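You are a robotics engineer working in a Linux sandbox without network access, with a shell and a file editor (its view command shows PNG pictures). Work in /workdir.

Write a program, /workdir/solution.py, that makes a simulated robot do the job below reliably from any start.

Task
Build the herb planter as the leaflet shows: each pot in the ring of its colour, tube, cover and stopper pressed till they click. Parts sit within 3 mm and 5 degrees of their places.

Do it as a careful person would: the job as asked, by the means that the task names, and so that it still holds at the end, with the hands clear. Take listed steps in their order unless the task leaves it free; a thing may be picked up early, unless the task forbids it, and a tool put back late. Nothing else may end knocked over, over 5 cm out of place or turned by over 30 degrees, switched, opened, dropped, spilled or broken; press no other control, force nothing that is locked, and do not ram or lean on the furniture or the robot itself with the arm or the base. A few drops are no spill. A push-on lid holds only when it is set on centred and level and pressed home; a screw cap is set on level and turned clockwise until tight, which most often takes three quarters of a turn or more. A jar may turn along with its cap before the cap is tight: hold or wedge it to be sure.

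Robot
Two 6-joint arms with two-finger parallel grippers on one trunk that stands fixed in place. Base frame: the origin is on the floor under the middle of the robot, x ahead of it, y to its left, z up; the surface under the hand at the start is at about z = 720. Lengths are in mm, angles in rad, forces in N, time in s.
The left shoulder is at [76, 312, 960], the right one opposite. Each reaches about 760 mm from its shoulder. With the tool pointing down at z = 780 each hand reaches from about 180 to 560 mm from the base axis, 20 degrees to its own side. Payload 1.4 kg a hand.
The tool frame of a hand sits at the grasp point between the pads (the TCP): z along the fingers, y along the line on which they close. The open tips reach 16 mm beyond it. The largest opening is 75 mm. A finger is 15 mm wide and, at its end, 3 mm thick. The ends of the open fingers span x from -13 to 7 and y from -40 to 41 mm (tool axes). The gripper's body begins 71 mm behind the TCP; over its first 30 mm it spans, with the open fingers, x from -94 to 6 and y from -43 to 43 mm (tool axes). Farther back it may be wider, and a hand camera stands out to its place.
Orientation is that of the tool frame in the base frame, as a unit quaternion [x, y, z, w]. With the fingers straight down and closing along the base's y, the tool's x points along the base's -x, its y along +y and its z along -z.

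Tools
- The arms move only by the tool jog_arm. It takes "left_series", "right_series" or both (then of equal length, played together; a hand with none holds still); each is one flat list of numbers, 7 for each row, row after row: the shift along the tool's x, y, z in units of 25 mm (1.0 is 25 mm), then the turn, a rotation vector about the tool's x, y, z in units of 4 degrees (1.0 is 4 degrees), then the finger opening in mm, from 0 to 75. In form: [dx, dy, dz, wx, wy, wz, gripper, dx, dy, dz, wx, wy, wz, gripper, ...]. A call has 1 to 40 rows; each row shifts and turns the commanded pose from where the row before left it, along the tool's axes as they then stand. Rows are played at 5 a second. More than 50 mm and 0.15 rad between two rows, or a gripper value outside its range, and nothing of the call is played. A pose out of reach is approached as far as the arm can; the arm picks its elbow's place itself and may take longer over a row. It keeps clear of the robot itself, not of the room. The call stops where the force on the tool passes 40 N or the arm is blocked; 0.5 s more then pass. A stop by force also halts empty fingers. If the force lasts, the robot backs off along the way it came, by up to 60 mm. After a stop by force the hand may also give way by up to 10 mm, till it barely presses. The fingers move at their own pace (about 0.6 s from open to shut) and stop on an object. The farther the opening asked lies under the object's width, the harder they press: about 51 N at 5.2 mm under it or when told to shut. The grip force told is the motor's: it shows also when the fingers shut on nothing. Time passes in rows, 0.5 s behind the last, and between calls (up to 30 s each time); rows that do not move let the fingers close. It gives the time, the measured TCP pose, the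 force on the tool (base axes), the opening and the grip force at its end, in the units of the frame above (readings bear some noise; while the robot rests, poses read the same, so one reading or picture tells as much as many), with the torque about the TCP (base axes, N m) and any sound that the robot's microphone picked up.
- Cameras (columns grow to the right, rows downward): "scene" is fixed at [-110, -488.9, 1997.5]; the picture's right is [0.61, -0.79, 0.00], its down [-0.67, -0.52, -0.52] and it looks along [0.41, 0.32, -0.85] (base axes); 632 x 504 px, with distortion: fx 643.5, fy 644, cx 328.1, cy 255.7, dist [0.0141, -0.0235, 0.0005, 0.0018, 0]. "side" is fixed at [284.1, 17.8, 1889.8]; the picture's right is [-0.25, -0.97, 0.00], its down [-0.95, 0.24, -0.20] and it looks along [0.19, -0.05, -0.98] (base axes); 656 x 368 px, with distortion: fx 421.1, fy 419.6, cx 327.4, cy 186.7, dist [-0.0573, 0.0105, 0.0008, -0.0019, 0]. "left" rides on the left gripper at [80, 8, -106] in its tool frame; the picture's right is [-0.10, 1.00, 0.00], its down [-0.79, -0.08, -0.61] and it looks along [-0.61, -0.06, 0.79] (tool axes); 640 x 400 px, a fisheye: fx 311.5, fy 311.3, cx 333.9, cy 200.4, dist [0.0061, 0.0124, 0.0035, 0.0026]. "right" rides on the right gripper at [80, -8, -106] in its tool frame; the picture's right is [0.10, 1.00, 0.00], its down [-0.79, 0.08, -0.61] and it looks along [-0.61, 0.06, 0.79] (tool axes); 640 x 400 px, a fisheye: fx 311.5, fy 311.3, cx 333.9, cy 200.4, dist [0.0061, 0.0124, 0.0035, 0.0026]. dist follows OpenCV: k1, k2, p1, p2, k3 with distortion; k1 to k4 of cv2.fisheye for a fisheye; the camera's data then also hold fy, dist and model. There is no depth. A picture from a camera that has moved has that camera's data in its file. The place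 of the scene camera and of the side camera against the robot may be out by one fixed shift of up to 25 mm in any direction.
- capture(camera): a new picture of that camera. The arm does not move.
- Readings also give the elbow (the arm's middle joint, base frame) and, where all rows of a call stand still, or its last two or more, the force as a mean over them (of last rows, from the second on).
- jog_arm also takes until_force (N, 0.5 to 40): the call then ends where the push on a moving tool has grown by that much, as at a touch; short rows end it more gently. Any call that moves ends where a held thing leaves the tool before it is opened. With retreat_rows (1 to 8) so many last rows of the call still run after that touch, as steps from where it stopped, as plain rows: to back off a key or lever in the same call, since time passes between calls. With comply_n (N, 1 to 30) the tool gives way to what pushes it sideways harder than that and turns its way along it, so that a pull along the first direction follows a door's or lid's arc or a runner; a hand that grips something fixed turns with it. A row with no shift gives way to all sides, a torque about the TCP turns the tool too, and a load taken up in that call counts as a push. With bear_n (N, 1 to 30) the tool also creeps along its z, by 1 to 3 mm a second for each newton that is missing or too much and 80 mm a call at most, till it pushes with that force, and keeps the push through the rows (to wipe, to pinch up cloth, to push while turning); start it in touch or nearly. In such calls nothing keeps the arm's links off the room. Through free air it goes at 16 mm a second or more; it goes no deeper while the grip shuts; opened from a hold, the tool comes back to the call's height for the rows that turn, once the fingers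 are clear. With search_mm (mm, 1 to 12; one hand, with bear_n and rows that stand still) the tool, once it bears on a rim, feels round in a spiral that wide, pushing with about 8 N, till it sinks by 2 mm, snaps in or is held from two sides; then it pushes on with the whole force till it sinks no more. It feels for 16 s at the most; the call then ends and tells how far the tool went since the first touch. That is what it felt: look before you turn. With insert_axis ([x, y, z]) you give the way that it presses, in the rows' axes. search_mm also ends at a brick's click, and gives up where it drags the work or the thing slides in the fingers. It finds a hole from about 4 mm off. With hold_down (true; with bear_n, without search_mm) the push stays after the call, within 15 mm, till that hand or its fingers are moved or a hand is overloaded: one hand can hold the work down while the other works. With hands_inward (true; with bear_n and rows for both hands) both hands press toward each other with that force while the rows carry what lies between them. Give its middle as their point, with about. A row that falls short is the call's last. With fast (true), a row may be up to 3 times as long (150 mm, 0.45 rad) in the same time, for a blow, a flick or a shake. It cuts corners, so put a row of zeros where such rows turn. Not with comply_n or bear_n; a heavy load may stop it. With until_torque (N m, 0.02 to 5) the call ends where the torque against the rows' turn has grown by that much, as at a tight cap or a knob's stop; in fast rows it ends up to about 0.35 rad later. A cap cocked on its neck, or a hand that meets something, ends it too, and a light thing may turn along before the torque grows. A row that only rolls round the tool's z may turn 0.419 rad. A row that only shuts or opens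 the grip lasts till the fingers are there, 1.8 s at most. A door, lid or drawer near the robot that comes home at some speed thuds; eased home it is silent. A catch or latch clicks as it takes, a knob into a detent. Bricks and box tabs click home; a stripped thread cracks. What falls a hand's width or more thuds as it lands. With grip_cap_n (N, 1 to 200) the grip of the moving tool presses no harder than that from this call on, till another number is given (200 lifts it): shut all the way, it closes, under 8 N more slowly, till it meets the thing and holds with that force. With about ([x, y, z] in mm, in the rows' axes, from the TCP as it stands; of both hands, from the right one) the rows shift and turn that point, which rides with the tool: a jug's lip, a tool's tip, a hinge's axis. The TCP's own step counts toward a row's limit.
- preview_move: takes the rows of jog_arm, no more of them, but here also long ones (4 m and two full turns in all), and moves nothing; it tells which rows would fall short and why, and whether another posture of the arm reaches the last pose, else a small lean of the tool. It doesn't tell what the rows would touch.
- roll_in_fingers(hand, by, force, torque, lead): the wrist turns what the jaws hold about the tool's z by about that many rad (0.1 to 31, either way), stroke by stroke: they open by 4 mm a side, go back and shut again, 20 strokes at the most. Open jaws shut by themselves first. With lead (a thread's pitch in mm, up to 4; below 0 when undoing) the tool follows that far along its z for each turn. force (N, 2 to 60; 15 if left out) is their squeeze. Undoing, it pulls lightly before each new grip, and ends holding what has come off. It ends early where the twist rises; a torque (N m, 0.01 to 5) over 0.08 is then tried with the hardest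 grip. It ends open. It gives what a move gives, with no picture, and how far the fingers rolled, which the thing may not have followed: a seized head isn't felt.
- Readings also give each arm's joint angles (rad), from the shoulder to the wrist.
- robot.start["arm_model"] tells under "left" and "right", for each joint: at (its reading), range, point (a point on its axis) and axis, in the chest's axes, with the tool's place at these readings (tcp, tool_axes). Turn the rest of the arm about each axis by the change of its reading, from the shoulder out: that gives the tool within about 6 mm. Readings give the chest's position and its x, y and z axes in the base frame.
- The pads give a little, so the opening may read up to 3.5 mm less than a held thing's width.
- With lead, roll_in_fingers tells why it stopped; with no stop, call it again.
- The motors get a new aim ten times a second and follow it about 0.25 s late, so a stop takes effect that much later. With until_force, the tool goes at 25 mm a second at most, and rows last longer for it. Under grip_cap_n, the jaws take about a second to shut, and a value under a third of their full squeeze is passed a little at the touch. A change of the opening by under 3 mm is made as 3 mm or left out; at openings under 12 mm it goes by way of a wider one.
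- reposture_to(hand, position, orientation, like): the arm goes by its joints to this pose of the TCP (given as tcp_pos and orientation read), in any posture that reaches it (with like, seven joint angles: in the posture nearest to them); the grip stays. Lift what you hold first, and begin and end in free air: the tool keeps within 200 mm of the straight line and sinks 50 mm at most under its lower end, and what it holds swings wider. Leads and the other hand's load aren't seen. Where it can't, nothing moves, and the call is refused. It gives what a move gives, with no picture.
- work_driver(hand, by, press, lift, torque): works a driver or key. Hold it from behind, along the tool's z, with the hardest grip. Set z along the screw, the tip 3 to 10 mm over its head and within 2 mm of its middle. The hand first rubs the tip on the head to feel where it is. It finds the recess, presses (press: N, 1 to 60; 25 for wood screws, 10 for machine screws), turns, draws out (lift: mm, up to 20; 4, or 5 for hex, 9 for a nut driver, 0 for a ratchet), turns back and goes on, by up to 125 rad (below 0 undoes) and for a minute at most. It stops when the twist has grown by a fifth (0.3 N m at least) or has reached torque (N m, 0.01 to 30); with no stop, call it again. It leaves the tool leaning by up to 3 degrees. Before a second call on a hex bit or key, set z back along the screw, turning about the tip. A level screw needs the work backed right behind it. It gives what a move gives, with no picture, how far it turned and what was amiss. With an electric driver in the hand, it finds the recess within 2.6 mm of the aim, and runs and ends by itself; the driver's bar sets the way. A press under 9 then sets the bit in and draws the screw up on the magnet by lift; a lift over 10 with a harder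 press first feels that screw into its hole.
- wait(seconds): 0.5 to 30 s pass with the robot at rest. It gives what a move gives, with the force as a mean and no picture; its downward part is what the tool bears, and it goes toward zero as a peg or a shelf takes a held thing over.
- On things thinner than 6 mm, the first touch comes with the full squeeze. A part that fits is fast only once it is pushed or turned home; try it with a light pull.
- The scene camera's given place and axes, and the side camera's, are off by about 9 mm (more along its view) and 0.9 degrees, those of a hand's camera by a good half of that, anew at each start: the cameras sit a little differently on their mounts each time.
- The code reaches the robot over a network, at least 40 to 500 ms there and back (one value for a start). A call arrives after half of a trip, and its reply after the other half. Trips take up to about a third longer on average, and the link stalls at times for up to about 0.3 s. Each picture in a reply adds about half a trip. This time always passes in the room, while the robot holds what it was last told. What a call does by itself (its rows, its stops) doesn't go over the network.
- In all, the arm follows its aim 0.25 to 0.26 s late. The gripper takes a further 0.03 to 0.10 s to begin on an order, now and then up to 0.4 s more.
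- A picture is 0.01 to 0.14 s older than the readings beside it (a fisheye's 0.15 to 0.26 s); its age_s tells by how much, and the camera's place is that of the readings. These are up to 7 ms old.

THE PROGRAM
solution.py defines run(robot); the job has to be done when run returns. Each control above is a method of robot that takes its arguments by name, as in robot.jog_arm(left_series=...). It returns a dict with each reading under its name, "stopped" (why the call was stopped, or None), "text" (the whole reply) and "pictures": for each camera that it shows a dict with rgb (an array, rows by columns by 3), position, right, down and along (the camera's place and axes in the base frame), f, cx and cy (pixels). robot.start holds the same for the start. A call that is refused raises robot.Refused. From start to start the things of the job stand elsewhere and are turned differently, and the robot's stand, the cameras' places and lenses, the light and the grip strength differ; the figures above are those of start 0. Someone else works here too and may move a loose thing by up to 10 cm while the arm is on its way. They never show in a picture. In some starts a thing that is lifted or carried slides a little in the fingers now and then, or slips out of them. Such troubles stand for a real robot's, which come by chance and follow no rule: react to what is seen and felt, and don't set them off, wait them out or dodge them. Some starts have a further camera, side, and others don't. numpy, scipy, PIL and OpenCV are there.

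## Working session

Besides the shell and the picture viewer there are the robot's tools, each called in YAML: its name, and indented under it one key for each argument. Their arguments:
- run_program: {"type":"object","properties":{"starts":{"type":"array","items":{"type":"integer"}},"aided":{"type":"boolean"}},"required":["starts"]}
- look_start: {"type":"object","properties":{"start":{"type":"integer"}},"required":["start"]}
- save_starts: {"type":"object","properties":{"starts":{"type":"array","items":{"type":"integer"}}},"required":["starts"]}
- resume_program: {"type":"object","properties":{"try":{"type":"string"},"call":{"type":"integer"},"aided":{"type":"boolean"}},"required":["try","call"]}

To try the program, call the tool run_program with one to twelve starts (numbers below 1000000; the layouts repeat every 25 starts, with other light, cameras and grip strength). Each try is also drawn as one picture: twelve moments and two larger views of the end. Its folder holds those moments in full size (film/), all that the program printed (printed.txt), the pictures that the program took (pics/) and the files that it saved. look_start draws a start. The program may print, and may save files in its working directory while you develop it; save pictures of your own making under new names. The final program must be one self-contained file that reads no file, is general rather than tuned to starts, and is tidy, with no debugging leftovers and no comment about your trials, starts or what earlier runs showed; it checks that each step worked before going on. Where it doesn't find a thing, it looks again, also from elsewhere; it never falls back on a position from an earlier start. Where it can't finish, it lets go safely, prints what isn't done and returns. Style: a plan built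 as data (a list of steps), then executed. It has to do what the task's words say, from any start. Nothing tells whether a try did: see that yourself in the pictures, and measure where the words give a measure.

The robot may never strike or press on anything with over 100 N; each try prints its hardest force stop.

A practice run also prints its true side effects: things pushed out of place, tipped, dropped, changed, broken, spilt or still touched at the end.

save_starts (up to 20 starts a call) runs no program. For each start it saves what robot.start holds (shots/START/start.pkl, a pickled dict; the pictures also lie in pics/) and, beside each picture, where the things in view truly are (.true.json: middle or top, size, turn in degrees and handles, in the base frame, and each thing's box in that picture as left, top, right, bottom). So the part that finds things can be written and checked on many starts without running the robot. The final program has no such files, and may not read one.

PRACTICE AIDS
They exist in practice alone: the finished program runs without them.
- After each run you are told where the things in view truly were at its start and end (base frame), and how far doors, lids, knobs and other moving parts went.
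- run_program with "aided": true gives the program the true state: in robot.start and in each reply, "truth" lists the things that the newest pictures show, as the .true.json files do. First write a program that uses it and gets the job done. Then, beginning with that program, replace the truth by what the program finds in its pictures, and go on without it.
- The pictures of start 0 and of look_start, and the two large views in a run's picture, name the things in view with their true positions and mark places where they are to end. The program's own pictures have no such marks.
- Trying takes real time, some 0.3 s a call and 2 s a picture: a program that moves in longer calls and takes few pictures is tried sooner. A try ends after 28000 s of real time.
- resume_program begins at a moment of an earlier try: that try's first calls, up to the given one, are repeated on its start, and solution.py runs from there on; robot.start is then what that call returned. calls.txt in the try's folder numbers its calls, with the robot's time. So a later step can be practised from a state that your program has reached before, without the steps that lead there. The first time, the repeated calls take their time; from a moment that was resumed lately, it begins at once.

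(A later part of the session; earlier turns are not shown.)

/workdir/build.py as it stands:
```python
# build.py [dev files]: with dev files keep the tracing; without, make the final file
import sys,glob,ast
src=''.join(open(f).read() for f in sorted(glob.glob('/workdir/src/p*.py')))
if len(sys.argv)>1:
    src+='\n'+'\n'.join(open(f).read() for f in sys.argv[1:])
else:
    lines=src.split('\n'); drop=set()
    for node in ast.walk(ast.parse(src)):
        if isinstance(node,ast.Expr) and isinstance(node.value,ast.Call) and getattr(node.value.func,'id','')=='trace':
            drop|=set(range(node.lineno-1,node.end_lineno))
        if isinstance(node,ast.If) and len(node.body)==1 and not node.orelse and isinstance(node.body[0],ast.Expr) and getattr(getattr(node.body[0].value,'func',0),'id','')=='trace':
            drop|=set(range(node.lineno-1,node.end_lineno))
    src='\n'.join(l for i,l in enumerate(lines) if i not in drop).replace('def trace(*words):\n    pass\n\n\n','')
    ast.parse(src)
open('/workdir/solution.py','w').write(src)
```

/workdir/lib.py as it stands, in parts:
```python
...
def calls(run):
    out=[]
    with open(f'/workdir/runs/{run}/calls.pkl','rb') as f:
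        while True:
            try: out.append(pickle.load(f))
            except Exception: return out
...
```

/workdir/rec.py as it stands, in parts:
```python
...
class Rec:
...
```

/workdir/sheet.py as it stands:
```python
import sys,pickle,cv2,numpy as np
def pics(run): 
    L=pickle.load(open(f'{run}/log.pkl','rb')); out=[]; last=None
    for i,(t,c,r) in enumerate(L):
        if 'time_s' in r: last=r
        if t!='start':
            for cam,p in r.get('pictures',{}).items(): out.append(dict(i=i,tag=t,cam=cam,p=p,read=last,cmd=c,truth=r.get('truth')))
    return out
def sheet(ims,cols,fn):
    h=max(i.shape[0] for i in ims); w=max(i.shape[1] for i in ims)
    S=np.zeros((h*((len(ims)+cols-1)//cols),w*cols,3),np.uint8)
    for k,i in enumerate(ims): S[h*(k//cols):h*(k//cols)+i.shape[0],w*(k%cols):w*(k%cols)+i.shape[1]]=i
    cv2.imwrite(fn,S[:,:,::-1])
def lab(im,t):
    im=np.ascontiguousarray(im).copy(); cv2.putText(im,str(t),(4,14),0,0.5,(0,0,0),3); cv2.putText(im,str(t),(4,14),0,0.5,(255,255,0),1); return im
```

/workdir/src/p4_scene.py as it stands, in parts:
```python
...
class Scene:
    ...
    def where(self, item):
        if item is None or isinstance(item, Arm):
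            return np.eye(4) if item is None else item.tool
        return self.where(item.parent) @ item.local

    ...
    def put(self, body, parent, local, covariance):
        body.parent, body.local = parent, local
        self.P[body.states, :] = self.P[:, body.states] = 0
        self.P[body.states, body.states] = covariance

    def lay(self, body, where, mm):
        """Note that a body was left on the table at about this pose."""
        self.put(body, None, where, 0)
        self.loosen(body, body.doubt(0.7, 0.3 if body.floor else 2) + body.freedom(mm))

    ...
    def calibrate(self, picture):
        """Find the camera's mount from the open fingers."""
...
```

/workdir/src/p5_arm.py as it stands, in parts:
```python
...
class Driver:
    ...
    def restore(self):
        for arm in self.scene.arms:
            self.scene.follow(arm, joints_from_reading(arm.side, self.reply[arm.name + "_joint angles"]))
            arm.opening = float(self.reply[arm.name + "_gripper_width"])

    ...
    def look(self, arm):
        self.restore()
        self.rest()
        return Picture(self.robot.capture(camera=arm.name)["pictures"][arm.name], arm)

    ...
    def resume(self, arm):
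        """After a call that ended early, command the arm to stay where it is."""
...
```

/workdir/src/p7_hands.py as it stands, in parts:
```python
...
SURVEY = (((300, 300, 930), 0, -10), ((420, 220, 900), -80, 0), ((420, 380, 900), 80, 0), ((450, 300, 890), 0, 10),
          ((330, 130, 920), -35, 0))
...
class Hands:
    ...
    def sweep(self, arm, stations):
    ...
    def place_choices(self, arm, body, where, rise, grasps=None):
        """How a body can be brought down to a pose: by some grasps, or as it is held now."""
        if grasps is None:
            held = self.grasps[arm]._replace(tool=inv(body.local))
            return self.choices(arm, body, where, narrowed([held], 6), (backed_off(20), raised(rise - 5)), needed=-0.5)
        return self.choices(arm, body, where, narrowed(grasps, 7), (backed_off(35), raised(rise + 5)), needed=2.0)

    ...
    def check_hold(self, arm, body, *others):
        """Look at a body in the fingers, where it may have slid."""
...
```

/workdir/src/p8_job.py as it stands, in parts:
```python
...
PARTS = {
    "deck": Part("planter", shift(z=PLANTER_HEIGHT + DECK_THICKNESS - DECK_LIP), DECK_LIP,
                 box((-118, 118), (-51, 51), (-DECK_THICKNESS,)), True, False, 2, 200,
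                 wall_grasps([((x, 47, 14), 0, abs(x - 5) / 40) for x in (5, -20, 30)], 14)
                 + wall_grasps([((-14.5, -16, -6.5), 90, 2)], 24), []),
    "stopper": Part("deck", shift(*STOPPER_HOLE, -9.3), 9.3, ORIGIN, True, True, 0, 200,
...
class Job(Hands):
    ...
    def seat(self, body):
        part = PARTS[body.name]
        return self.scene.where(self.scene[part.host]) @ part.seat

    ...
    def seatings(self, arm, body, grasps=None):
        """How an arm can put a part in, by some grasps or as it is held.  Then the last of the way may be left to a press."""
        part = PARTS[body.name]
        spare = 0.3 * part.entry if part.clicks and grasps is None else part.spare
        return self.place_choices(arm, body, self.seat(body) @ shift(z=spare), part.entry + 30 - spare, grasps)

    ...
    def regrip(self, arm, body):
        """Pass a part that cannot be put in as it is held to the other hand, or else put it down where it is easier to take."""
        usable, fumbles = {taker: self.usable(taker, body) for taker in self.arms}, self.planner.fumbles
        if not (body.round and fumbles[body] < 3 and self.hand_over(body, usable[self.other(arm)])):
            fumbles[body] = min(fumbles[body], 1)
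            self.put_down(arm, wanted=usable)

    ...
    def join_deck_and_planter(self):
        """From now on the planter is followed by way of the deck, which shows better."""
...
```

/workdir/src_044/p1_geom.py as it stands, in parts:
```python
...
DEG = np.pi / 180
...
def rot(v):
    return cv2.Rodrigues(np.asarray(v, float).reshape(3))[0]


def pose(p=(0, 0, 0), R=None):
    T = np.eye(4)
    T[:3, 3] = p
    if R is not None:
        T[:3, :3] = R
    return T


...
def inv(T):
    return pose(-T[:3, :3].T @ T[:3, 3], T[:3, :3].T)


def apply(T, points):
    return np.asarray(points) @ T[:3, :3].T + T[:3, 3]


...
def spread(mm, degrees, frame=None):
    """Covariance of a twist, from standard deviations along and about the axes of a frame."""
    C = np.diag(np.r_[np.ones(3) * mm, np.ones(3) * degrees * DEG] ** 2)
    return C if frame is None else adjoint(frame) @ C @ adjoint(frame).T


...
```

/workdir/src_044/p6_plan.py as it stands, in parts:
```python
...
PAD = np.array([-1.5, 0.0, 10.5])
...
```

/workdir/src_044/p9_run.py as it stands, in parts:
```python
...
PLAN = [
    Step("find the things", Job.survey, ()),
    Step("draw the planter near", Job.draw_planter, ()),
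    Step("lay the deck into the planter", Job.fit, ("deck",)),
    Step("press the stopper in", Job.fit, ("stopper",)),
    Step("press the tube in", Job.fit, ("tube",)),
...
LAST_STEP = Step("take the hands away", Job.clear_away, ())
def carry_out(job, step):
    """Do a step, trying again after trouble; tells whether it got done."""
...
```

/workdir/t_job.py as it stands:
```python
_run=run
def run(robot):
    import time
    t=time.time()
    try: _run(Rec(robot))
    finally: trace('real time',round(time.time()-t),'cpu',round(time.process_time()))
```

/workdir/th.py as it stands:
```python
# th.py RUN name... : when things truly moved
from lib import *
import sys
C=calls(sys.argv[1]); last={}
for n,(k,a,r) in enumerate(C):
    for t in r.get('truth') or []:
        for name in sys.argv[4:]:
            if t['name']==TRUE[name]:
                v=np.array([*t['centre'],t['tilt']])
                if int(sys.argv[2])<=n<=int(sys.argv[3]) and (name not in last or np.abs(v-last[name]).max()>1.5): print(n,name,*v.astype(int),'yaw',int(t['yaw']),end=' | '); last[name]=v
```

```bash
cd /workdir && cat > t_probe.py <<'EOF'
def run(robot):
    job=Job(Rec(robot)); sc=job.scene; job.planner.front=230
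    right,left=job.arms
    sc.lay(sc['planter'],pose((399,-41,720),rot(Z*-92*DEG)),3)
    sc.lay(sc['deck'],pose((399,-41,798),rot(Z*-92*DEG)),3)
    job.join_deck_and_planter()
    sc.put(sc['stopper'],sc['deck'],PARTS['stopper'].seat,spread(.3,.3)); sc['stopper'].locked=True
    sc.put(sc['pot board'],None,pose((405,240,720),rot(Z*-90*DEG)),0)
    sc.put(sc['parts board'],None,pose((388,-339,720),rot(Z*-86*DEG)),0)
    sc.lay(sc['orange pot'],pose((470,201,730)),3); sc.lay(sc['purple pot'],pose((331,312,730)),3)
    for arm in job.arms: job.driver.resume(arm)
    for p in job.sweep(right,SURVEY[:2]) if 0 else [job.driver.look(right)]: pass
    tube=sc['tube']; left.grip=0.0
    pad=apply(left.tool,PAD)
    sc.put(tube,left,inv(left.tool)@pose(pad-70*Z),spread(2,3)); job.grasps[left]=PARTS['tube'].grasps[2]; job.squeezes[tube]=200
    for _ in range(2): job.check_hold(left,tube,sc['deck'])
    print('pad in tube',apply(inv(tube.local),PAD),'seatings',len(job.seatings(left,tube)),
          'strict',len(job.place_choices(left,tube,job.seat(tube),90)))
    job.regrip(left,tube)
    print('put down',tube.parent,sc.where(tube)[:3,2:].T)
    for arm in job.arms:
        for p in job.sweep(arm,SURVEY[:2]): sc.calibrate(p)
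        job.driver.restore()
    print(carry_out(job,PLAN[4]),carry_out(job,LAST_STEP))
EOF
python build.py rec.py t_probe.py
```

```text
(no output)
```

resume_program:
  try: "runs/045_start114"
  call: 322
  aided: true

```text
start 114: the program ran to its end; ended at 605 s after 108 calls; force stops 0; side effects: none; picture: runs/053_start114/film.png
truly, at the start (base frame, mm): teal planter middle [515.0, -50.0, 755.0], turned -90.0 degrees; planter deck middle [263.0, -396.0, 750.0], turned 94.0 degrees; basil pot middle [470.0, 201.0, 778.0], turned 169.0 degrees; purple basil pot middle [331.0, 312.0, 777.0], turned 61.0 degrees; oregano pot middle [623.0, 328.0, 746.0], turned -98.0 degrees; level float middle [469.0, -343.0, 779.0], turned -86.0 degrees; gauge tube middle [508.0, -292.0, 745.0], turned 164.0 degrees; gauge cover middle [283.0, -231.0, 747.0], turned -38.0 degrees; filler stopper middle [344.0, 166.0, 741.0], turned 141.0 degrees; red towel middle [449.0, 502.0, 742.0], its own corners [[406.0, 397.0, 746.0], [538.0, 437.0, 723.0], [459.0, 464.0, 780.0], [350.0, 610.0, 723.0]], 19% lying open; planter parts board middle [388.0, -339.0, 734.0], turned -86.0 degrees; herb pot board middle [405.0, 240.0, 725.0], turned -90.0 degrees
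truly, at the end (base frame, mm): teal planter middle [399.0, -41.0, 755.0], turned -92.0 degrees; planter deck middle [399.0, -41.0, 803.0], turned -92.0 degrees; basil pot middle [470.0, 201.0, 778.0], turned 169.0 degrees; oregano pot middle [623.0, 328.0, 746.0], turned -98.0 degrees; level float middle [469.0, -343.0, 779.0], turned -86.0 degrees; gauge tube middle [424.0, 58.0, 780.0], turned 128.0 degrees; gauge cover middle [286.0, -232.0, 747.0], turned -20.0 degrees; filler stopper middle [374.0, 59.0, 800.0], turned 126.0 degrees; planter parts board middle [388.0, -339.0, 734.0], turned -86.0 degrees; red towel middle [449.0, 502.0, 742.0], its own corners [[406.0, 397.0, 746.0], [538.0, 437.0, 723.0], [459.0, 464.0, 780.0], [350.0, 610.0, 723.0]], 19% lying open; herb pot board middle [405.0, 240.0, 725.0], turned -90.0 degrees
pad in tube [ 0.81 -1.72 69.67] seatings 7 strict 7
put down None [[  0.  -0.   1.]
 [395. 265. 730.]]
True True
```

```bash
cd /workdir && python build.py rec.py t_job.py && df -h . | tail -1 && du -sh runs
```

```text
/dev/vda        252G   28G   54G  34% /
26G	runs
```

run_program:
  starts: [124,125,126,127,128,129,130,131,132,133,134,135]
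  aided: true

```text
start 124: the program ran to its end; ended at 1340 s after 899 calls; force stops 0; side effects: none; picture: runs/054_start124/film.png
truly, at the start (base frame, mm): teal planter middle [545.0, 1.0, 755.0], turned -84.0 degrees; planter deck middle [344.0, -239.0, 751.0], turned -88.0 degrees; basil pot middle [382.0, 165.0, 778.0], turned -116.0 degrees; purple basil pot middle [300.0, 197.0, 777.0], turned 14.0 degrees; oregano pot middle [591.0, 270.0, 776.0], turned -34.0 degrees; level float middle [525.0, -312.0, 779.0], turned -95.0 degrees; gauge tube middle [547.0, -372.0, 745.0], turned -130.0 degrees; gauge cover middle [580.0, -217.0, 747.0], turned 146.0 degrees; filler stopper middle [483.0, 274.0, 741.0], turned 6.0 degrees; herb pot board middle [457.0, 289.0, 725.0], turned -91.0 degrees; planter parts board middle [446.0, -296.0, 734.0], turned -95.0 degrees; red towel middle [499.0, 552.0, 742.0], its own corners [[456.0, 447.0, 746.0], [587.0, 487.0, 723.0], [509.0, 514.0, 780.0], [400.0, 660.0, 723.0]], 19% lying open
truly, at the end (base frame, mm): teal planter middle [395.0, -12.0, 755.0], turned -90.0 degrees; planter deck middle [395.0, -12.0, 803.0], turned -90.0 degrees; basil pot middle [379.0, 36.0, 800.0], turned -106.0 degrees; purple basil pot middle [380.0, -31.0, 799.0], turned 57.0 degrees; oregano pot middle [379.0, -98.0, 798.0], turned -79.0 degrees; level float middle [418.0, 89.0, 790.0], turned -37.0 degrees; gauge tube middle [417.0, 88.0, 780.0], turned 163.0 degrees; gauge cover middle [417.0, 88.0, 838.0], turned -105.0 degrees; filler stopper middle [367.0, 88.0, 800.0], turned -50.0 degrees; planter parts board middle [446.0, -296.0, 734.0], turned -95.0 degrees; herb pot board middle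 [457.0, 289.0, 725.0], turned -91.0 degrees; red towel middle [499.0, 552.0, 742.0], its own corners [[456.0, 447.0, 746.0], [587.0, 487.0, 723.0], [509.0, 514.0, 780.0], [400.0, 660.0, 723.0]], 19% lying open
lay the deck into the planter: the right arm was stopped on its way
The planter is built.

start 125: the program ran to its end; ended at 1251 s after 745 calls; force stops 0; side effects: none; picture: runs/054_start125/film.png
truly, at the start (base frame, mm): teal planter middle [594.0, -75.0, 755.0], turned -95.0 degrees; planter deck middle [403.0, -327.0, 751.0], turned -91.0 degrees; basil pot middle [580.0, 196.0, 778.0], turned 60.0 degrees; purple basil pot middle [450.0, 159.0, 777.0], turned -12.0 degrees; oregano pot middle [486.0, 312.0, 776.0], turned -16.0 degrees; level float middle [591.0, -370.0, 779.0], turned -90.0 degrees; gauge tube middle [498.0, -276.0, 745.0], turned -33.0 degrees; gauge cover middle [543.0, -402.0, 747.0], turned 162.0 degrees; filler stopper middle [342.0, 112.0, 741.0], turned 136.0 degrees; herb pot board middle [488.0, 240.0, 725.0], turned -88.0 degrees; planter parts board middle [511.0, -359.0, 734.0], turned -90.0 degrees
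truly, at the end (base frame, mm): teal planter middle [372.0, -50.0, 755.0], turned -91.0 degrees; planter deck middle [372.0, -51.0, 803.0], turned -91.0 degrees; basil pot middle [356.0, -3.0, 800.0], turned 100.0 degrees; purple basil pot middle [356.0, -69.0, 799.0], turned -69.0 degrees; oregano pot middle [354.0, -137.0, 798.0], turned -80.0 degrees; level float middle [396.0, 48.0, 790.0], turned -8.0 degrees; gauge tube middle [396.0, 48.0, 780.0], turned 119.0 degrees; gauge cover middle [396.0, 48.0, 838.0], turned 162.0 degrees; filler stopper middle [346.0, 50.0, 800.0], turned -78.0 degrees; planter parts board middle [511.0, -359.0, 734.0], turned -90.0 degrees; red towel middle [549.0, 502.0, 742.0], its own corners [[506.0, 397.0, 746.0], [638.0, 437.0, 723.0], [559.0, 464.0, 780.0], [450.0, 609.0, 723.0]], 19% lying open; herb pot board middle [488.0, 240.0, 725.0], turned -88.0 degrees
press the stopper in: the left arm was stopped on its way
The planter is built.

start 126: the program ran to its end; ended at 1002 s after 706 calls; force stops 0; side effects: none; picture: runs/054_start126/film.png
truly, at the start (base frame, mm): teal planter middle [565.0, 50.0, 755.0], turned -90.0 degrees; planter deck middle [371.0, -239.0, 751.0], turned -88.0 degrees; basil pot middle [564.0, 235.0, 778.0], turned 58.0 degrees; purple basil pot middle [444.0, 236.0, 777.0], turned -131.0 degrees; oregano pot middle [319.0, 229.0, 776.0], turned 70.0 degrees; level float middle [532.0, -242.0, 779.0], turned -88.0 degrees; gauge tube middle [467.0, -208.0, 745.0], turned 160.0 degrees; gauge cover middle [493.0, -340.0, 747.0], turned -100.0 degrees; filler stopper middle [566.0, 305.0, 741.0], turned -83.0 degrees; herb pot board middle [457.0, 341.0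, 725.0], turned -92.0 degrees; planter parts board middle [451.0, -236.0, 734.0], turned -88.0 degrees
truly, at the end (base frame, mm): teal planter middle [389.0, 35.0, 755.0], turned -89.0 degrees; planter deck middle [390.0, 35.0, 803.0], turned -89.0 degrees; basil pot middle [373.0, 82.0, 800.0], turned -80.0 degrees; purple basil pot middle [374.0, 15.0, 799.0], turned -161.0 degrees; oregano pot middle [375.0, -52.0, 798.0], turned -1.0 degrees; level float middle [410.0, 135.0, 790.0], turned -74.0 degrees; gauge tube middle [410.0, 135.0, 780.0], turned 55.0 degrees; gauge cover middle [410.0, 135.0, 838.0], turned 98.0 degrees; filler stopper middle [360.0, 134.0, 800.0], turned -156.0 degrees; herb pot board middle [457.0, 341.0, 725.0], turned -92.0 degrees; planter parts board middle [451.0, -236.0, 734.0], turned -88.0 degrees; red towel middle [499.0, 602.0, 742.0], its own corners [[456.0, 497.0, 746.0], [588.0, 537.0, 723.0], [509.0, 564.0, 780.0], [400.0, 709.0, 723.0]], 19% lying open
The planter is built.

start 127: the program ran to its end; ended at 1303 s after 885 calls; force stops 0; side effects: none; picture: runs/054_start127/film.png
truly, at the start (base frame, mm): teal planter middle [544.0, -7.0, 755.0], turned -90.0 degrees; planter deck middle [372.0, -290.0, 751.0], turned -90.0 degrees; basil pot middle [536.0, 256.0, 778.0], turned 154.0 degrees; purple basil pot middle [307.0, 180.0, 777.0], turned -100.0 degrees; oregano pot middle [353.0, 371.0, 776.0], turned -174.0 degrees; level float middle [532.0, -299.0, 779.0], turned -90.0 degrees; gauge tube middle [530.0, -368.0, 745.0], turned 119.0 degrees; gauge cover middle [480.0, -250.0, 747.0], turned -107.0 degrees; filler stopper middle [619.0, 156.0, 733.0], turned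 -28.0 degrees; planter parts board middle [452.0, -290.0, 734.0], turned -90.0 degrees; herb pot board middle [439.0, 286.0, 725.0], turned -91.0 degrees
truly, at the end (base frame, mm): teal planter middle [399.0, -9.0, 755.0], turned -89.0 degrees; planter deck middle [398.0, -9.0, 803.0], turned -89.0 degrees; basil pot middle [381.0, 39.0, 800.0], turned 63.0 degrees; purple basil pot middle [383.0, -29.0, 799.0], turned -145.0 degrees; oregano pot middle [383.0, -95.0, 798.0], turned 175.0 degrees; level float middle [419.0, 92.0, 790.0], turned 4.0 degrees; gauge tube middle [419.0, 92.0, 780.0], turned 75.0 degrees; gauge cover middle [419.0, 92.0, 838.0], turned 59.0 degrees; filler stopper middle [369.0, 91.0, 800.0], turned -33.0 degrees; herb pot board middle [439.0, 286.0, 725.0], turned -91.0 degrees; planter parts board middle [452.0, -289.0, 734.0], turned -90.0 degrees; red towel middle [499.0, 552.0, 742.0], its own corners [[456.0, 447.0, 746.0], [587.0, 487.0, 723.0], [509.0, 514.0, 780.0], [400.0, 660.0, 723.0]], 19% lying open
set the yellow pot in its ring: the yellow pot is not before the fingers
The planter is built.

start 128: the program ran to its end; ended at 1234 s after 819 calls; force stops 0; side effects: none; picture: runs/054_start128/film.png
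truly, at the start (base frame, mm): teal planter middle [565.0, 0.0, 755.0], turned -90.0 degrees; planter deck middle [349.0, -377.0, 751.0], turned -128.0 degrees; basil pot middle [528.0, 302.0, 778.0], turned 72.0 degrees; purple basil pot middle [394.0, 229.0, 777.0], turned -99.0 degrees; oregano pot middle [624.0, 295.0, 776.0], turned 91.0 degrees; level float middle [515.0, -314.0, 779.0], turned -96.0 degrees; gauge tube middle [535.0, -366.0, 745.0], turned -107.0 degrees; gauge cover middle [416.0, -175.0, 747.0], turned -14.0 degrees; filler stopper middle [571.0, 194.0, 741.0], turned -81.0 degrees; red towel middle [499.0, 552.0, 742.0], its own corners [[456.0, 447.0, 746.0], [588.0, 487.0, 723.0], [509.0, 514.0, 780.0], [400.0, 659.0, 723.0]], 19% lying open; planter parts board middle [436.0, -296.0, 734.0], turned -96.0 degrees; herb pot board middle [471.0, 282.0, 725.0], turned -88.0 degrees
truly, at the end (base frame, mm): teal planter middle [384.0, 6.0, 755.0], turned -89.0 degrees; planter deck middle [384.0, 6.0, 803.0], turned -89.0 degrees; basil pot middle [367.0, 54.0, 800.0], turned -40.0 degrees; purple basil pot middle [368.0, -13.0, 799.0], turned 170.0 degrees; oregano pot middle [370.0, -80.0, 798.0], turned -33.0 degrees; level float middle [405.0, 106.0, 790.0], turned -58.0 degrees; gauge tube middle [405.0, 107.0, 780.0], turned -29.0 degrees; gauge cover middle [405.0, 107.0, 838.0], turned 104.0 degrees; filler stopper middle [355.0, 106.0, 800.0], turned -133.0 degrees; planter parts board middle [436.0, -296.0, 734.0], turned -96.0 degrees; herb pot board middle [471.0, 282.0, 725.0], turned -88.0 degrees; red towel middle [499.0, 552.0, 742.0], its own corners [[456.0, 447.0, 746.0], [588.0, 487.0, 723.0], [509.0, 514.0,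 780.0], [400.0, 659.0, 723.0]], 19% lying open
press the stopper in: the left arm was stopped on its way
The planter is built.

start 129: the program ran to its end; ended at 1215 s after 851 calls; force stops 0; side effects: none; picture: runs/054_start129/film.png
truly, at the start (base frame, mm): teal planter middle [551.0, -59.0, 755.0], turned -99.0 degrees; planter deck middle [444.0, -403.0, 751.0], turned -80.0 degrees; basil pot middle [553.0, 150.0, 778.0], turned -88.0 degrees; purple basil pot middle [380.0, 187.0, 777.0], turned 116.0 degrees; oregano pot middle [639.0, 231.0, 776.0], turned 167.0 degrees; level float middle [575.0, -389.0, 779.0], turned -90.0 degrees; gauge tube middle [559.0, -312.0, 745.0], turned 155.0 degrees; gauge cover middle [562.0, -250.0, 747.0], turned -162.0 degrees; filler stopper middle [558.0, 333.0, 741.0], turned 131.0 degrees; herb pot board middle [508.0, 236.0, 725.0], turned -91.0 degrees; planter parts board middle [495.0, -379.0, 734.0], turned -90.0 degrees; red towel middle [549.0, 502.0, 742.0], its own corners [[506.0, 397.0, 746.0], [637.0, 437.0, 723.0], [559.0, 464.0, 780.0], [450.0, 610.0, 723.0]], 19% lying open
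truly, at the end (base frame, mm): teal planter middle [401.0, -38.0, 755.0], turned -90.0 degrees; planter deck middle [400.0, -37.0, 803.0], turned -90.0 degrees; basil pot middle [384.0, 11.0, 800.0], turned -84.0 degrees; purple basil pot middle [384.0, -57.0, 799.0], turned -3.0 degrees; oregano pot middle [384.0, -123.0, 798.0], turned 106.0 degrees; level float middle [421.0, 63.0, 790.0], turned 8.0 degrees; gauge tube middle [421.0, 63.0, 780.0], turned 59.0 degrees; gauge cover middle [421.0, 63.0, 838.0], turned -180.0 degrees; filler stopper middle [371.0, 62.0, 800.0], turned -32.0 degrees; planter parts board middle [495.0, -379.0, 734.0], turned -90.0 degrees; red towel middle [549.0, 502.0, 742.0], its own corners [[506.0, 397.0, 746.0], [637.0, 437.0, 723.0], [559.0, 464.0, 780.0], [450.0, 610.0, 723.0]], 19% lying open; herb pot board middle [508.0, 236.0, 725.0], turned -91.0 degrees
press the tube in: the tube is not before the fingers
set the purple pot in its ring: the left arm was stopped on its way
The planter is built.

start 130: the program ran to its end; ended at 944 s after 688 calls; force stops 0; side effects: none; picture: runs/054_start130/film.png
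truly, at the start (base frame, mm): teal planter middle [546.0, -6.0, 755.0], turned -84.0 degrees; planter deck middle [368.0, -274.0, 751.0], turned -93.0 degrees; basil pot middle [568.0, 169.0, 778.0], turned 94.0 degrees; purple basil pot middle [309.0, 219.0, 777.0], turned 119.0 degrees; oregano pot middle [347.0, 360.0, 776.0], turned -122.0 degrees; level float middle [516.0, -329.0, 779.0], turned -89.0 degrees; gauge tube middle [616.0, -408.0, 740.0], turned -87.0 degrees; gauge cover middle [509.0, -402.0, 747.0], turned -55.0 degrees; filler stopper middle [539.0, 369.0, 741.0], turned -150.0 degrees; planter parts board middle [436.0, -321.0, 734.0], turned -89.0 degrees; herb pot board middle [455.0, 290.0, 725.0], turned -90.0 degrees; red towel middle [499.0, 552.0, 742.0], its own corners [[456.0, 447.0, 746.0], [588.0, 487.0, 723.0], [509.0, 514.0, 780.0], [400.0, 659.0, 723.0]], 19% lying open
truly, at the end (base frame, mm): teal planter middle [395.0, 9.0, 755.0], turned -91.0 degrees; planter deck middle [395.0, 9.0, 803.0], turned -91.0 degrees; basil pot middle [379.0, 57.0, 800.0], turned -25.0 degrees; purple basil pot middle [379.0, -11.0, 799.0], turned 159.0 degrees; oregano pot middle [378.0, -77.0, 798.0], turned 133.0 degrees; level float middle [418.0, 108.0, 790.0], turned 14.0 degrees; gauge tube middle [418.0, 108.0, 780.0], turned 17.0 degrees; gauge cover middle [418.0, 108.0, 838.0], turned 59.0 degrees; filler stopper middle [368.0, 109.0, 800.0], turned -44.0 degrees; planter parts board middle [436.0, -321.0, 734.0], turned -89.0 degrees; herb pot board middle [455.0, 290.0, 725.0], turned -90.0 degrees; red towel middle [499.0, 552.0, 742.0], its own corners [[456.0, 447.0, 746.0], [588.0, 487.0, 723.0], [509.0, 514.0, 780.0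], [400.0, 659.0, 723.0]], 19% lying open
The planter is built.

start 131: the program ran to its end; ended at 1331 s after 838 calls; force stops 0; side effects: none; picture: runs/054_start131/film.png
truly, at the start (base frame, mm): teal planter middle [519.0, -196.0, 755.0], turned -92.0 degrees; planter deck middle [365.0, -496.0, 751.0], turned -96.0 degrees; basil pot middle [310.0, 119.0, 778.0], turned 42.0 degrees; purple basil pot middle [558.0, 240.0, 777.0], turned 117.0 degrees; oregano pot middle [483.0, 37.0, 776.0], turned -73.0 degrees; level float middle [524.0, -522.0, 779.0], turned -96.0 degrees; gauge tube middle [578.0, -546.0, 745.0], turned 130.0 degrees; gauge cover middle [574.0, -426.0, 747.0], turned -85.0 degrees; filler stopper middle [416.0, 23.0, 741.0], turned -87.0 degrees; planter parts board middle [445.0, -504.0, 734.0], turned -96.0 degrees; red towel middle [499.0, 402.0, 742.0], its own corners [[456.0, 297.0, 746.0], [588.0, 337.0, 723.0], [509.0, 364.0, 780.0], [400.0, 510.0, 723.0]], 19% lying open; herb pot board middle [448.0, 143.0, 725.0], turned -89.0 degrees
truly, at the end (base frame, mm): teal planter middle [394.0, -134.0, 755.0], turned -90.0 degrees; planter deck middle [395.0, -133.0, 803.0], turned -90.0 degrees; basil pot middle [378.0, -85.0, 800.0], turned 27.0 degrees; purple basil pot middle [378.0, -152.0, 799.0], turned 57.0 degrees; oregano pot middle [378.0, -219.0, 798.0], turned -131.0 degrees; level float middle [417.0, -33.0, 790.0], turned -32.0 degrees; gauge tube middle [416.0, -33.0, 780.0], turned 63.0 degrees; gauge cover middle [416.0, -33.0, 838.0], turned -114.0 degrees; filler stopper middle [366.0, -33.0, 800.0], turned 96.0 degrees; planter parts board middle [445.0, -503.0, 734.0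], turned -96.0 degrees; red towel middle [499.0, 402.0, 742.0], its own corners [[456.0, 297.0, 746.0], [588.0, 337.0, 723.0], [509.0, 364.0, 780.0], [400.0, 510.0, 723.0]], 19% lying open; herb pot board middle [448.0, 143.0, 725.0], turned -89.0 degrees
press the tube in: the tube is not before the fingers
The planter is built.

start 132: the program ran to its end; ended at 1153 s after 776 calls; force stops 0; side effects: none; picture: runs/054_start132/film.png
truly, at the start (base frame, mm): teal planter middle [515.0, -50.0, 755.0], turned -90.0 degrees; planter deck middle [290.0, -383.0, 751.0], turned -91.0 degrees; basil pot middle [526.0, 211.0, 778.0], turned -68.0 degrees; purple basil pot middle [393.0, 179.0, 777.0], turned -94.0 degrees; oregano pot middle [554.0, 131.0, 776.0], turned 97.0 degrees; level float middle [486.0, -364.0, 779.0], turned -91.0 degrees; gauge tube middle [388.0, -386.0, 745.0], turned 35.0 degrees; gauge cover middle [447.0, -297.0, 747.0], turned -96.0 degrees; filler stopper middle [382.0, 249.0, 741.0], turned -53.0 degrees; herb pot board middle [418.0, 233.0, 725.0], turned -89.0 degrees; planter parts board middle [406.0, -352.0, 734.0], turned -91.0 degrees; red towel middle [449.0, 502.0, 742.0], its own corners [[406.0, 397.0, 746.0], [538.0, 437.0, 723.0], [459.0, 464.0, 780.0], [350.0, 610.0, 723.0]], 19% lying open
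truly, at the end (base frame, mm): teal planter middle [372.0, -52.0, 755.0], turned -90.0 degrees; planter deck middle [373.0, -51.0, 803.0], turned -90.0 degrees; basil pot middle [356.0, -3.0, 800.0], turned 176.0 degrees; purple basil pot middle [357.0, -70.0, 799.0], turned 172.0 degrees; oregano pot middle [357.0, -138.0, 798.0], turned 25.0 degrees; level float middle [394.0, 49.0, 790.0], turned -41.0 degrees; gauge tube middle [394.0, 49.0, 780.0], turned 119.0 degrees; gauge cover middle [394.0, 49.0, 838.0], turned -148.0 degrees; filler stopper middle [344.0, 49.0, 800.0], turned -82.0 degrees; planter parts board middle [406.0, -352.0, 734.0], turned -91.0 degrees; red towel middle [449.0, 502.0, 742.0], its own corners [[406.0, 397.0, 746.0], [538.0, 437.0, 723.0], [459.0, 464.0, 780.0], [350.0, 610.0, 723.0]], 19% lying open; herb pot board middle [418.0, 233.0, 725.0], turned -89.0 degrees
press the cover on: the cover is not before the fingers
press the cover on: the cover is not before the fingers
press the cover on: the cover is not before the fingers
The planter is built.

start 133: the program ran to its end; ended at 1214 s after 847 calls; force stops 0; side effects: none; picture: runs/054_start133/film.png
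truly, at the start (base frame, mm): teal planter middle [565.0, 0.0, 755.0], turned -90.0 degrees; planter deck middle [321.0, -317.0, 751.0], turned -79.0 degrees; basil pot middle [531.0, 178.0, 778.0], turned 119.0 degrees; purple basil pot middle [426.0, 164.0, 777.0], turned 95.0 degrees; oregano pot middle [347.0, 106.0, 747.0], turned 9.0 degrees; level float middle [525.0, -295.0, 779.0], turned -84.0 degrees; gauge tube middle [509.0, -379.0, 745.0], turned 144.0 degrees; gauge cover middle [440.0, -289.0, 747.0], turned -38.0 degrees; filler stopper middle [367.0, 220.0, 741.0], turned 117.0 degrees; herb pot board middle [431.0, 289.0, 725.0], turned -91.0 degrees; planter parts board middle [444.0, -293.0, 734.0], turned -84.0 degrees
truly, at the end (base frame, mm): teal planter middle [374.0, -14.0, 755.0], turned -90.0 degrees; planter deck middle [374.0, -15.0, 803.0], turned -91.0 degrees; basil pot middle [359.0, 34.0, 800.0], turned 132.0 degrees; purple basil pot middle [358.0, -34.0, 799.0], turned 106.0 degrees; oregano pot middle [357.0, -100.0, 798.0], turned 166.0 degrees; level float middle [398.0, 85.0, 790.0], turned -54.0 degrees; gauge tube middle [398.0, 85.0, 780.0], turned 86.0 degrees; gauge cover middle [398.0, 85.0, 838.0], turned 76.0 degrees; filler stopper middle [348.0, 85.0, 800.0], turned -25.0 degrees; herb pot board middle [431.0, 289.0, 725.0], turned -91.0 degrees; planter parts board middle [444.0, -293.0, 734.0], turned -84.0 degrees; red towel middle [499.0, 552.0, 742.0], its own corners [[456.0, 447.0, 746.0], [588.0, 487.0, 723.0], [509.0, 514.0, 780.0], [400.0, 659.0, 723.0]], 19% lying open
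press the stopper in: the stopper is not between the fingers
The planter is built.

start 134: the program ran to its end; ended at 1325 s after 876 calls; force stops 0; side effects: none; picture: runs/054_start134/film.png
truly, at the start (base frame, mm): teal planter middle [544.0, -113.0, 755.0], turned -96.0 degrees; planter deck middle [368.0, -457.0, 751.0], turned -119.0 degrees; basil pot middle [531.0, 273.0, 778.0], turned 84.0 degrees; purple basil pot middle [503.0, 146.0, 777.0], turned -168.0 degrees; oregano pot middle [612.0, 101.0, 776.0], turned 153.0 degrees; level float middle [511.0, -424.0, 779.0], turned -92.0 degrees; gauge tube middle [571.0, -411.0, 745.0], turned 99.0 degrees; gauge cover middle [578.0, -319.0, 747.0], turned -129.0 degrees; filler stopper middle [358.0, 57.0, 741.0], turned -159.0 degrees; herb pot board middle [469.0, 183.0, 725.0], turned -90.0 degrees; planter parts board middle [432.0, -411.0, 734.0], turned -92.0 degrees; red towel middle [499.0, 452.0, 742.0], its own corners [[456.0, 347.0, 746.0], [588.0, 387.0, 723.0], [509.0, 414.0, 780.0], [400.0, 559.0, 723.0]], 19% lying open
truly, at the end (base frame, mm): teal planter middle [390.0, -129.0, 755.0], turned -90.0 degrees; planter deck middle [390.0, -129.0, 803.0], turned -90.0 degrees; basil pot middle [375.0, -80.0, 800.0], turned 53.0 degrees; purple basil pot middle [374.0, -147.0, 799.0], turned 130.0 degrees; oregano pot middle [374.0, -215.0, 798.0], turned 89.0 degrees; level float middle [412.0, -29.0, 790.0], turned -30.0 degrees; gauge tube middle [413.0, -29.0, 780.0], turned 46.0 degrees; gauge cover middle [413.0, -29.0, 838.0], turned 46.0 degrees; filler stopper middle [363.0, -29.0, 800.0], turned -174.0 degrees; planter parts board middle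 [432.0, -411.0, 734.0], turned -92.0 degrees; red towel middle [499.0, 452.0, 742.0], its own corners [[456.0, 347.0, 746.0], [588.0, 387.0, 723.0], [509.0, 414.0, 780.0], [400.0, 559.0, 723.0]], 19% lying open; herb pot board middle [469.0, 183.0, 725.0], turned -90.0 degrees
press the stopper in: the right arm was stopped on its way
The planter is built.

start 135: the program ran to its end; ended at 1055 s after 726 calls; force stops 0; side effects: none; picture: runs/054_start135/film.png
truly, at the start (base frame, mm): teal planter middle [546.0, -49.0, 755.0], turned -83.0 degrees; planter deck middle [375.0, -388.0, 751.0], turned 81.0 degrees; basil pot middle [296.0, 216.0, 778.0], turned -118.0 degrees; purple basil pot middle [483.0, 165.0, 777.0], turned -28.0 degrees; oregano pot middle [384.0, 319.0, 776.0], turned 113.0 degrees; level float middle [528.0, -370.0, 779.0], turned -96.0 degrees; gauge tube middle [539.0, -420.0, 745.0], turned 73.0 degrees; gauge cover middle [477.0, -442.0, 747.0], turned 56.0 degrees; filler stopper middle [458.0, 296.0, 741.0], turned 148.0 degrees; herb pot board middle [438.0, 236.0, 725.0], turned -90.0 degrees; planter parts board middle [449.0, -352.0, 734.0], turned -96.0 degrees; red towel middle [499.0, 502.0, 742.0], its own corners [[456.0, 397.0, 746.0], [588.0, 437.0, 723.0], [509.0, 464.0, 780.0], [400.0, 609.0, 723.0]], 19% lying open
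truly, at the end (base frame, mm): teal planter middle [381.0, -44.0, 755.0], turned -91.0 degrees; planter deck middle [381.0, -44.0, 803.0], turned -90.0 degrees; basil pot middle [365.0, 5.0, 800.0], turned 105.0 degrees; purple basil pot middle [364.0, -63.0, 799.0], turned -73.0 degrees; oregano pot middle [365.0, -130.0, 798.0], turned 33.0 degrees; level float middle [403.0, 56.0, 790.0], turned -51.0 degrees; gauge tube middle [403.0, 56.0, 780.0], turned 135.0 degrees; gauge cover middle [403.0, 56.0, 838.0], turned 178.0 degrees; filler stopper middle [353.0, 56.0, 800.0], turned 134.0 degrees; planter parts board middle [449.0, -352.0, 734.0], turned -96.0 degrees; red towel middle [499.0, 502.0, 742.0], its own corners [[456.0, 397.0, 746.0], [588.0, 437.0, 723.0], [509.0, 464.0, 780.0], [400.0, 609.0, 723.0]], 19% lying open; herb pot board middle [438.0, 236.0, 725.0], turned -90.0 degrees
The planter is built.
```

```bash
cd /workdir; export OMP_NUM_THREADS=1; grep -n "TROUBLE\|search cover\|fetch cover\|candidate cover\|DONE" runs/054_start132/trace.txt | cut -c1-200 | sed -n 1,60p; python th.py 054_start132 0 800 cover | cut -c1-900; for s in 124 125 128 134 129; do python - <<EOF
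from lib import *
import re
C=calls('054_start$s')
for i,(k,a,r) in enumerate(C):
    t=r.get('text') or ''
    if r.get('stopped') or 'out of reach' in t: print($s,i,k,r.get('stopped'),re.findall(r'\(row.*',t)[:1])
EOF
done
```

```text
137:[42] candidate cover [ 458. -304.  747.] [0. 1. 0.] 1.86 [0.97, 0.93, 1.0, 0.81, 0.89, None, None, None, None, None]
143:[42] candidate cover [ 468. -303.  747.] [-0.6  0.8  0. ] 1.87 [0.89, 0.93, 1.0, 0.83, 0.97, None, None, None, None, None]
149:[42] candidate cover [ 446. -296.  747.] [-0.6  0.8  0. ] 1.86 [0.82, 0.93, 1.0, 0.97, 0.89, None, None, None, None, None]
155:[42] candidate cover [ 461. -298.  747.] [0.3 0.9 0. ] 1.85 [0.82, 0.93, 1.0, 0.97, 0.89, None, None, None, None, None]
156:[42] search cover 1.8701162 [  -0.01    1.      0.    454.87 -325.06  748.55]
233:[42] DONE find the things
276:[90] DONE draw the planter near
369:[155] DONE lay the deck into the planter
461:[216] DONE press the stopper in
616:[318] DONE press the tube in
736:[396] DONE stand the float in the tube
750:[404] DONE check that the deck lies flat
762:[412] fetch cover right -0.2927214091797161 18 [  -0.02    1.     -0.02    1.      0.02    0.      0.     -0.02   -1.    450.52 -304.14  755.28]
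791:[435] TROUBLE press the cover on the cover is not before the fingers 
808:[445] TROUBLE press the cover on the cover is not before the fingers 
827:[458] TROUBLE press the cover on the cover is not before the fingers 
848:[483] fetch cover right -0.08551021387967492 18 [   0.42    0.71    0.56    0.86   -0.51   -0.      0.29    0.48   -0.83  388.34 -268.41  756.15]
987:[579] DONE press the cover on
997:[588] DONE check that the deck is still down
1065:[641] DONE set the orange pot in its ring
1141:[690] DONE set the purple pot in its ring
1194:[742] DONE set the yellow pot in its ring
1209:[751] DONE check that the deck still lies flat
1248:[775] DONE check that the pots still sit
1249:[776] DONE take the hands away
0 cover 447 -297 747 90 yaw -96 | 120 cover 444 -297 747 90 yaw -179 | 425 cover 441 -296 794 90 yaw -178 | 428 cover 412 -100 908 36 yaw -106 | 436 cover 413 -101 946 36 yaw -106 | 437 cover 413 -101 950 36 yaw -106 | 438 cover 407 -100 908 36 yaw -105 | 439 cover 411 -99 908 35 yaw -106 | 446 cover 410 -99 948 36 yaw -106 | 447 cover 409 -99 950 36 yaw -106 | 448 cover 408 -99 908 35 yaw -105 | 449 cover 411 -98 908 35 yaw -106 | 460 cover 410 -98 952 35 yaw -106 | 462 cover 390 -262 793 91 yaw -33 | 465 cover 389 -261 759 92 yaw -34 | 466 cover 388 -261 748 92 yaw -34 | 469 cover 388 -261 747 90 yaw -31 | 520 cover 388 -260 797 89 yaw -31 | 523 cover 389 42 871 2 yaw -148 | 524 cover 393 45 874 1 yaw -148 | 528 cover 396 48 871 1 yaw -148 | 534 cover 393 49 868 0 yaw -148 | 536 cover 396 47 868 0 yaw -148 | 541 cover 394 48 868 0 yaw -148 | 542 cover 394 48 847 1 yaw -148 | 550 cover 
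124 159 jog_arm stopped in row 7 (right hand): the held thing left the tool; the commanded pose is now the measured one []
124 627 jog_arm None ['(row 2: the arm would meet the other arm; short by 3.0 mm and 0.017 rad)']
125 174 jog_arm None ['(row 1: the arm would meet the other arm; short by 10.0 mm and 0.017 rad)']
128 200 jog_arm stopped in row 7 (left hand): the held thing left the tool; the commanded pose is now the measured one []
134 243 jog_arm None ['(row 1: the arm would meet the other arm; short by 13.0 mm and 0.035 rad)']
129 689 jog_arm stopped in row 6 (left hand): the held thing left the tool; the commanded pose is now the measured one []
```

```bash
cd /workdir && ls && ls runs | tail -5 && cat build.py && wc -l src/*
```

```text
__pycache__
b1.py
b2.py
b3.py
b4.py
b5.py
b6.py
ba1.py
ba2.py
ba3.py
ba4.py
ba5.py
body.pkl
body2.pkl
build.py
cal.pkl
col.py
cq.py
cups.pkl
d1.py
d2.py
dbg.py
dbg1.py
det.py
dev.py
dl.py
dv.py
ed.py
final_045.py
fing.pkl
fing.py
fl.py
fp.py
fv.py
gl.sh
gv.py
jolt.py
jolt2.py
jolt3.py
k0.py
k1.py
kin.py
lf.py
lib.py
lint.py
lv.py
maps.py
mt.py
np14.py
pd.py
pf.py
pics
pk.py
plan_all.py
plan_near.py
prof.py
pv.py
pz.py
rec.py
rg.sh
rp.py
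rs.py
runs
sh.py
sheet.py
shots
slip.py
sm.py
sn.py
sn2.py
solution.py
src
src_022
src_025
src_027
src_029
src_030
src_037
src_039
src_044
src_v1
st.py
start0
t1.py
t2.py
t3.py
t4.py
t5.py
t6.py
t7.py
t_gl.py
t_job.py
t_press.py
t_probe.py
t_probe2.py
t_s1.py
t_s2.py
t_seed.py
t_show.py
t_survey.py
tab.py
th.py
tr.sh
tv.py
ud.py
ud2.py
us.py
v
vis.py
054_start131
054_start132
054_start133
054_start134
054_start135
# build.py [dev files]: with dev files keep the tracing; without, make the final file
import sys,glob,ast
src=''.join(open(f).read() for f in sorted(glob.glob('/workdir/src/p*.py')))
if len(sys.argv)>1:
    src+='\n'+'\n'.join(open(f).read() for f in sys.argv[1:])
else:
    lines=src.split('\n'); drop=set()
    for node in ast.walk(ast.parse(src)):
        if isinstance(node,ast.Expr) and isinstance(node.value,ast.Call) and getattr(node.value.func,'id','')=='trace':
            drop|=set(range(node.lineno-1,node.end_lineno))
        if isinstance(node,ast.If) and len(node.body)==1 and not node.orelse and isinstance(node.body[0],ast.Expr) and getattr(getattr(node.body[0].value,'func',0),'id','')=='trace':
            drop|=set(range(node.lineno-1,node.end_lineno))
    src='\n'.join(l for i,l in enumerate(lines) if i not in drop).replace('def trace(*words):\n    pass\n\n\n','')
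    ast.parse(src)
open('/workdir/solution.py','w').write(src)
   186 src/p1_geom.py
   283 src/p2_shapes.py
   180 src/p3_vision.py
   375 src/p4_scene.py
   170 src/p5_arm.py
   262 src/p6_plan.py
   337 src/p7_hands.py
   582 src/p8_job.py
    45 src/p9_run.py
  2420 total
```

```bash
cd /workdir && export OMP_NUM_THREADS=1 && cp -r src src_054 && python build.py && python lint.py; wc solution.py; grep -n "trace\|truth\|open(" solution.py | head; cp solution.py final_055.py; df -h . | tail -1
```

```text
  2386  14968 123490 solution.py
522:    def trace(self, T, edges):
595:        pixels, normals = self.trace(T, edges)
627:            pixels, normals = self.trace(T, edges)
938:                    score = picture.match(picture.project(points), picture.trace(T, edges)[1], edges[:, COLOUR], gap, hidden)
/dev/vda        252G   30G   52G  37% /
```

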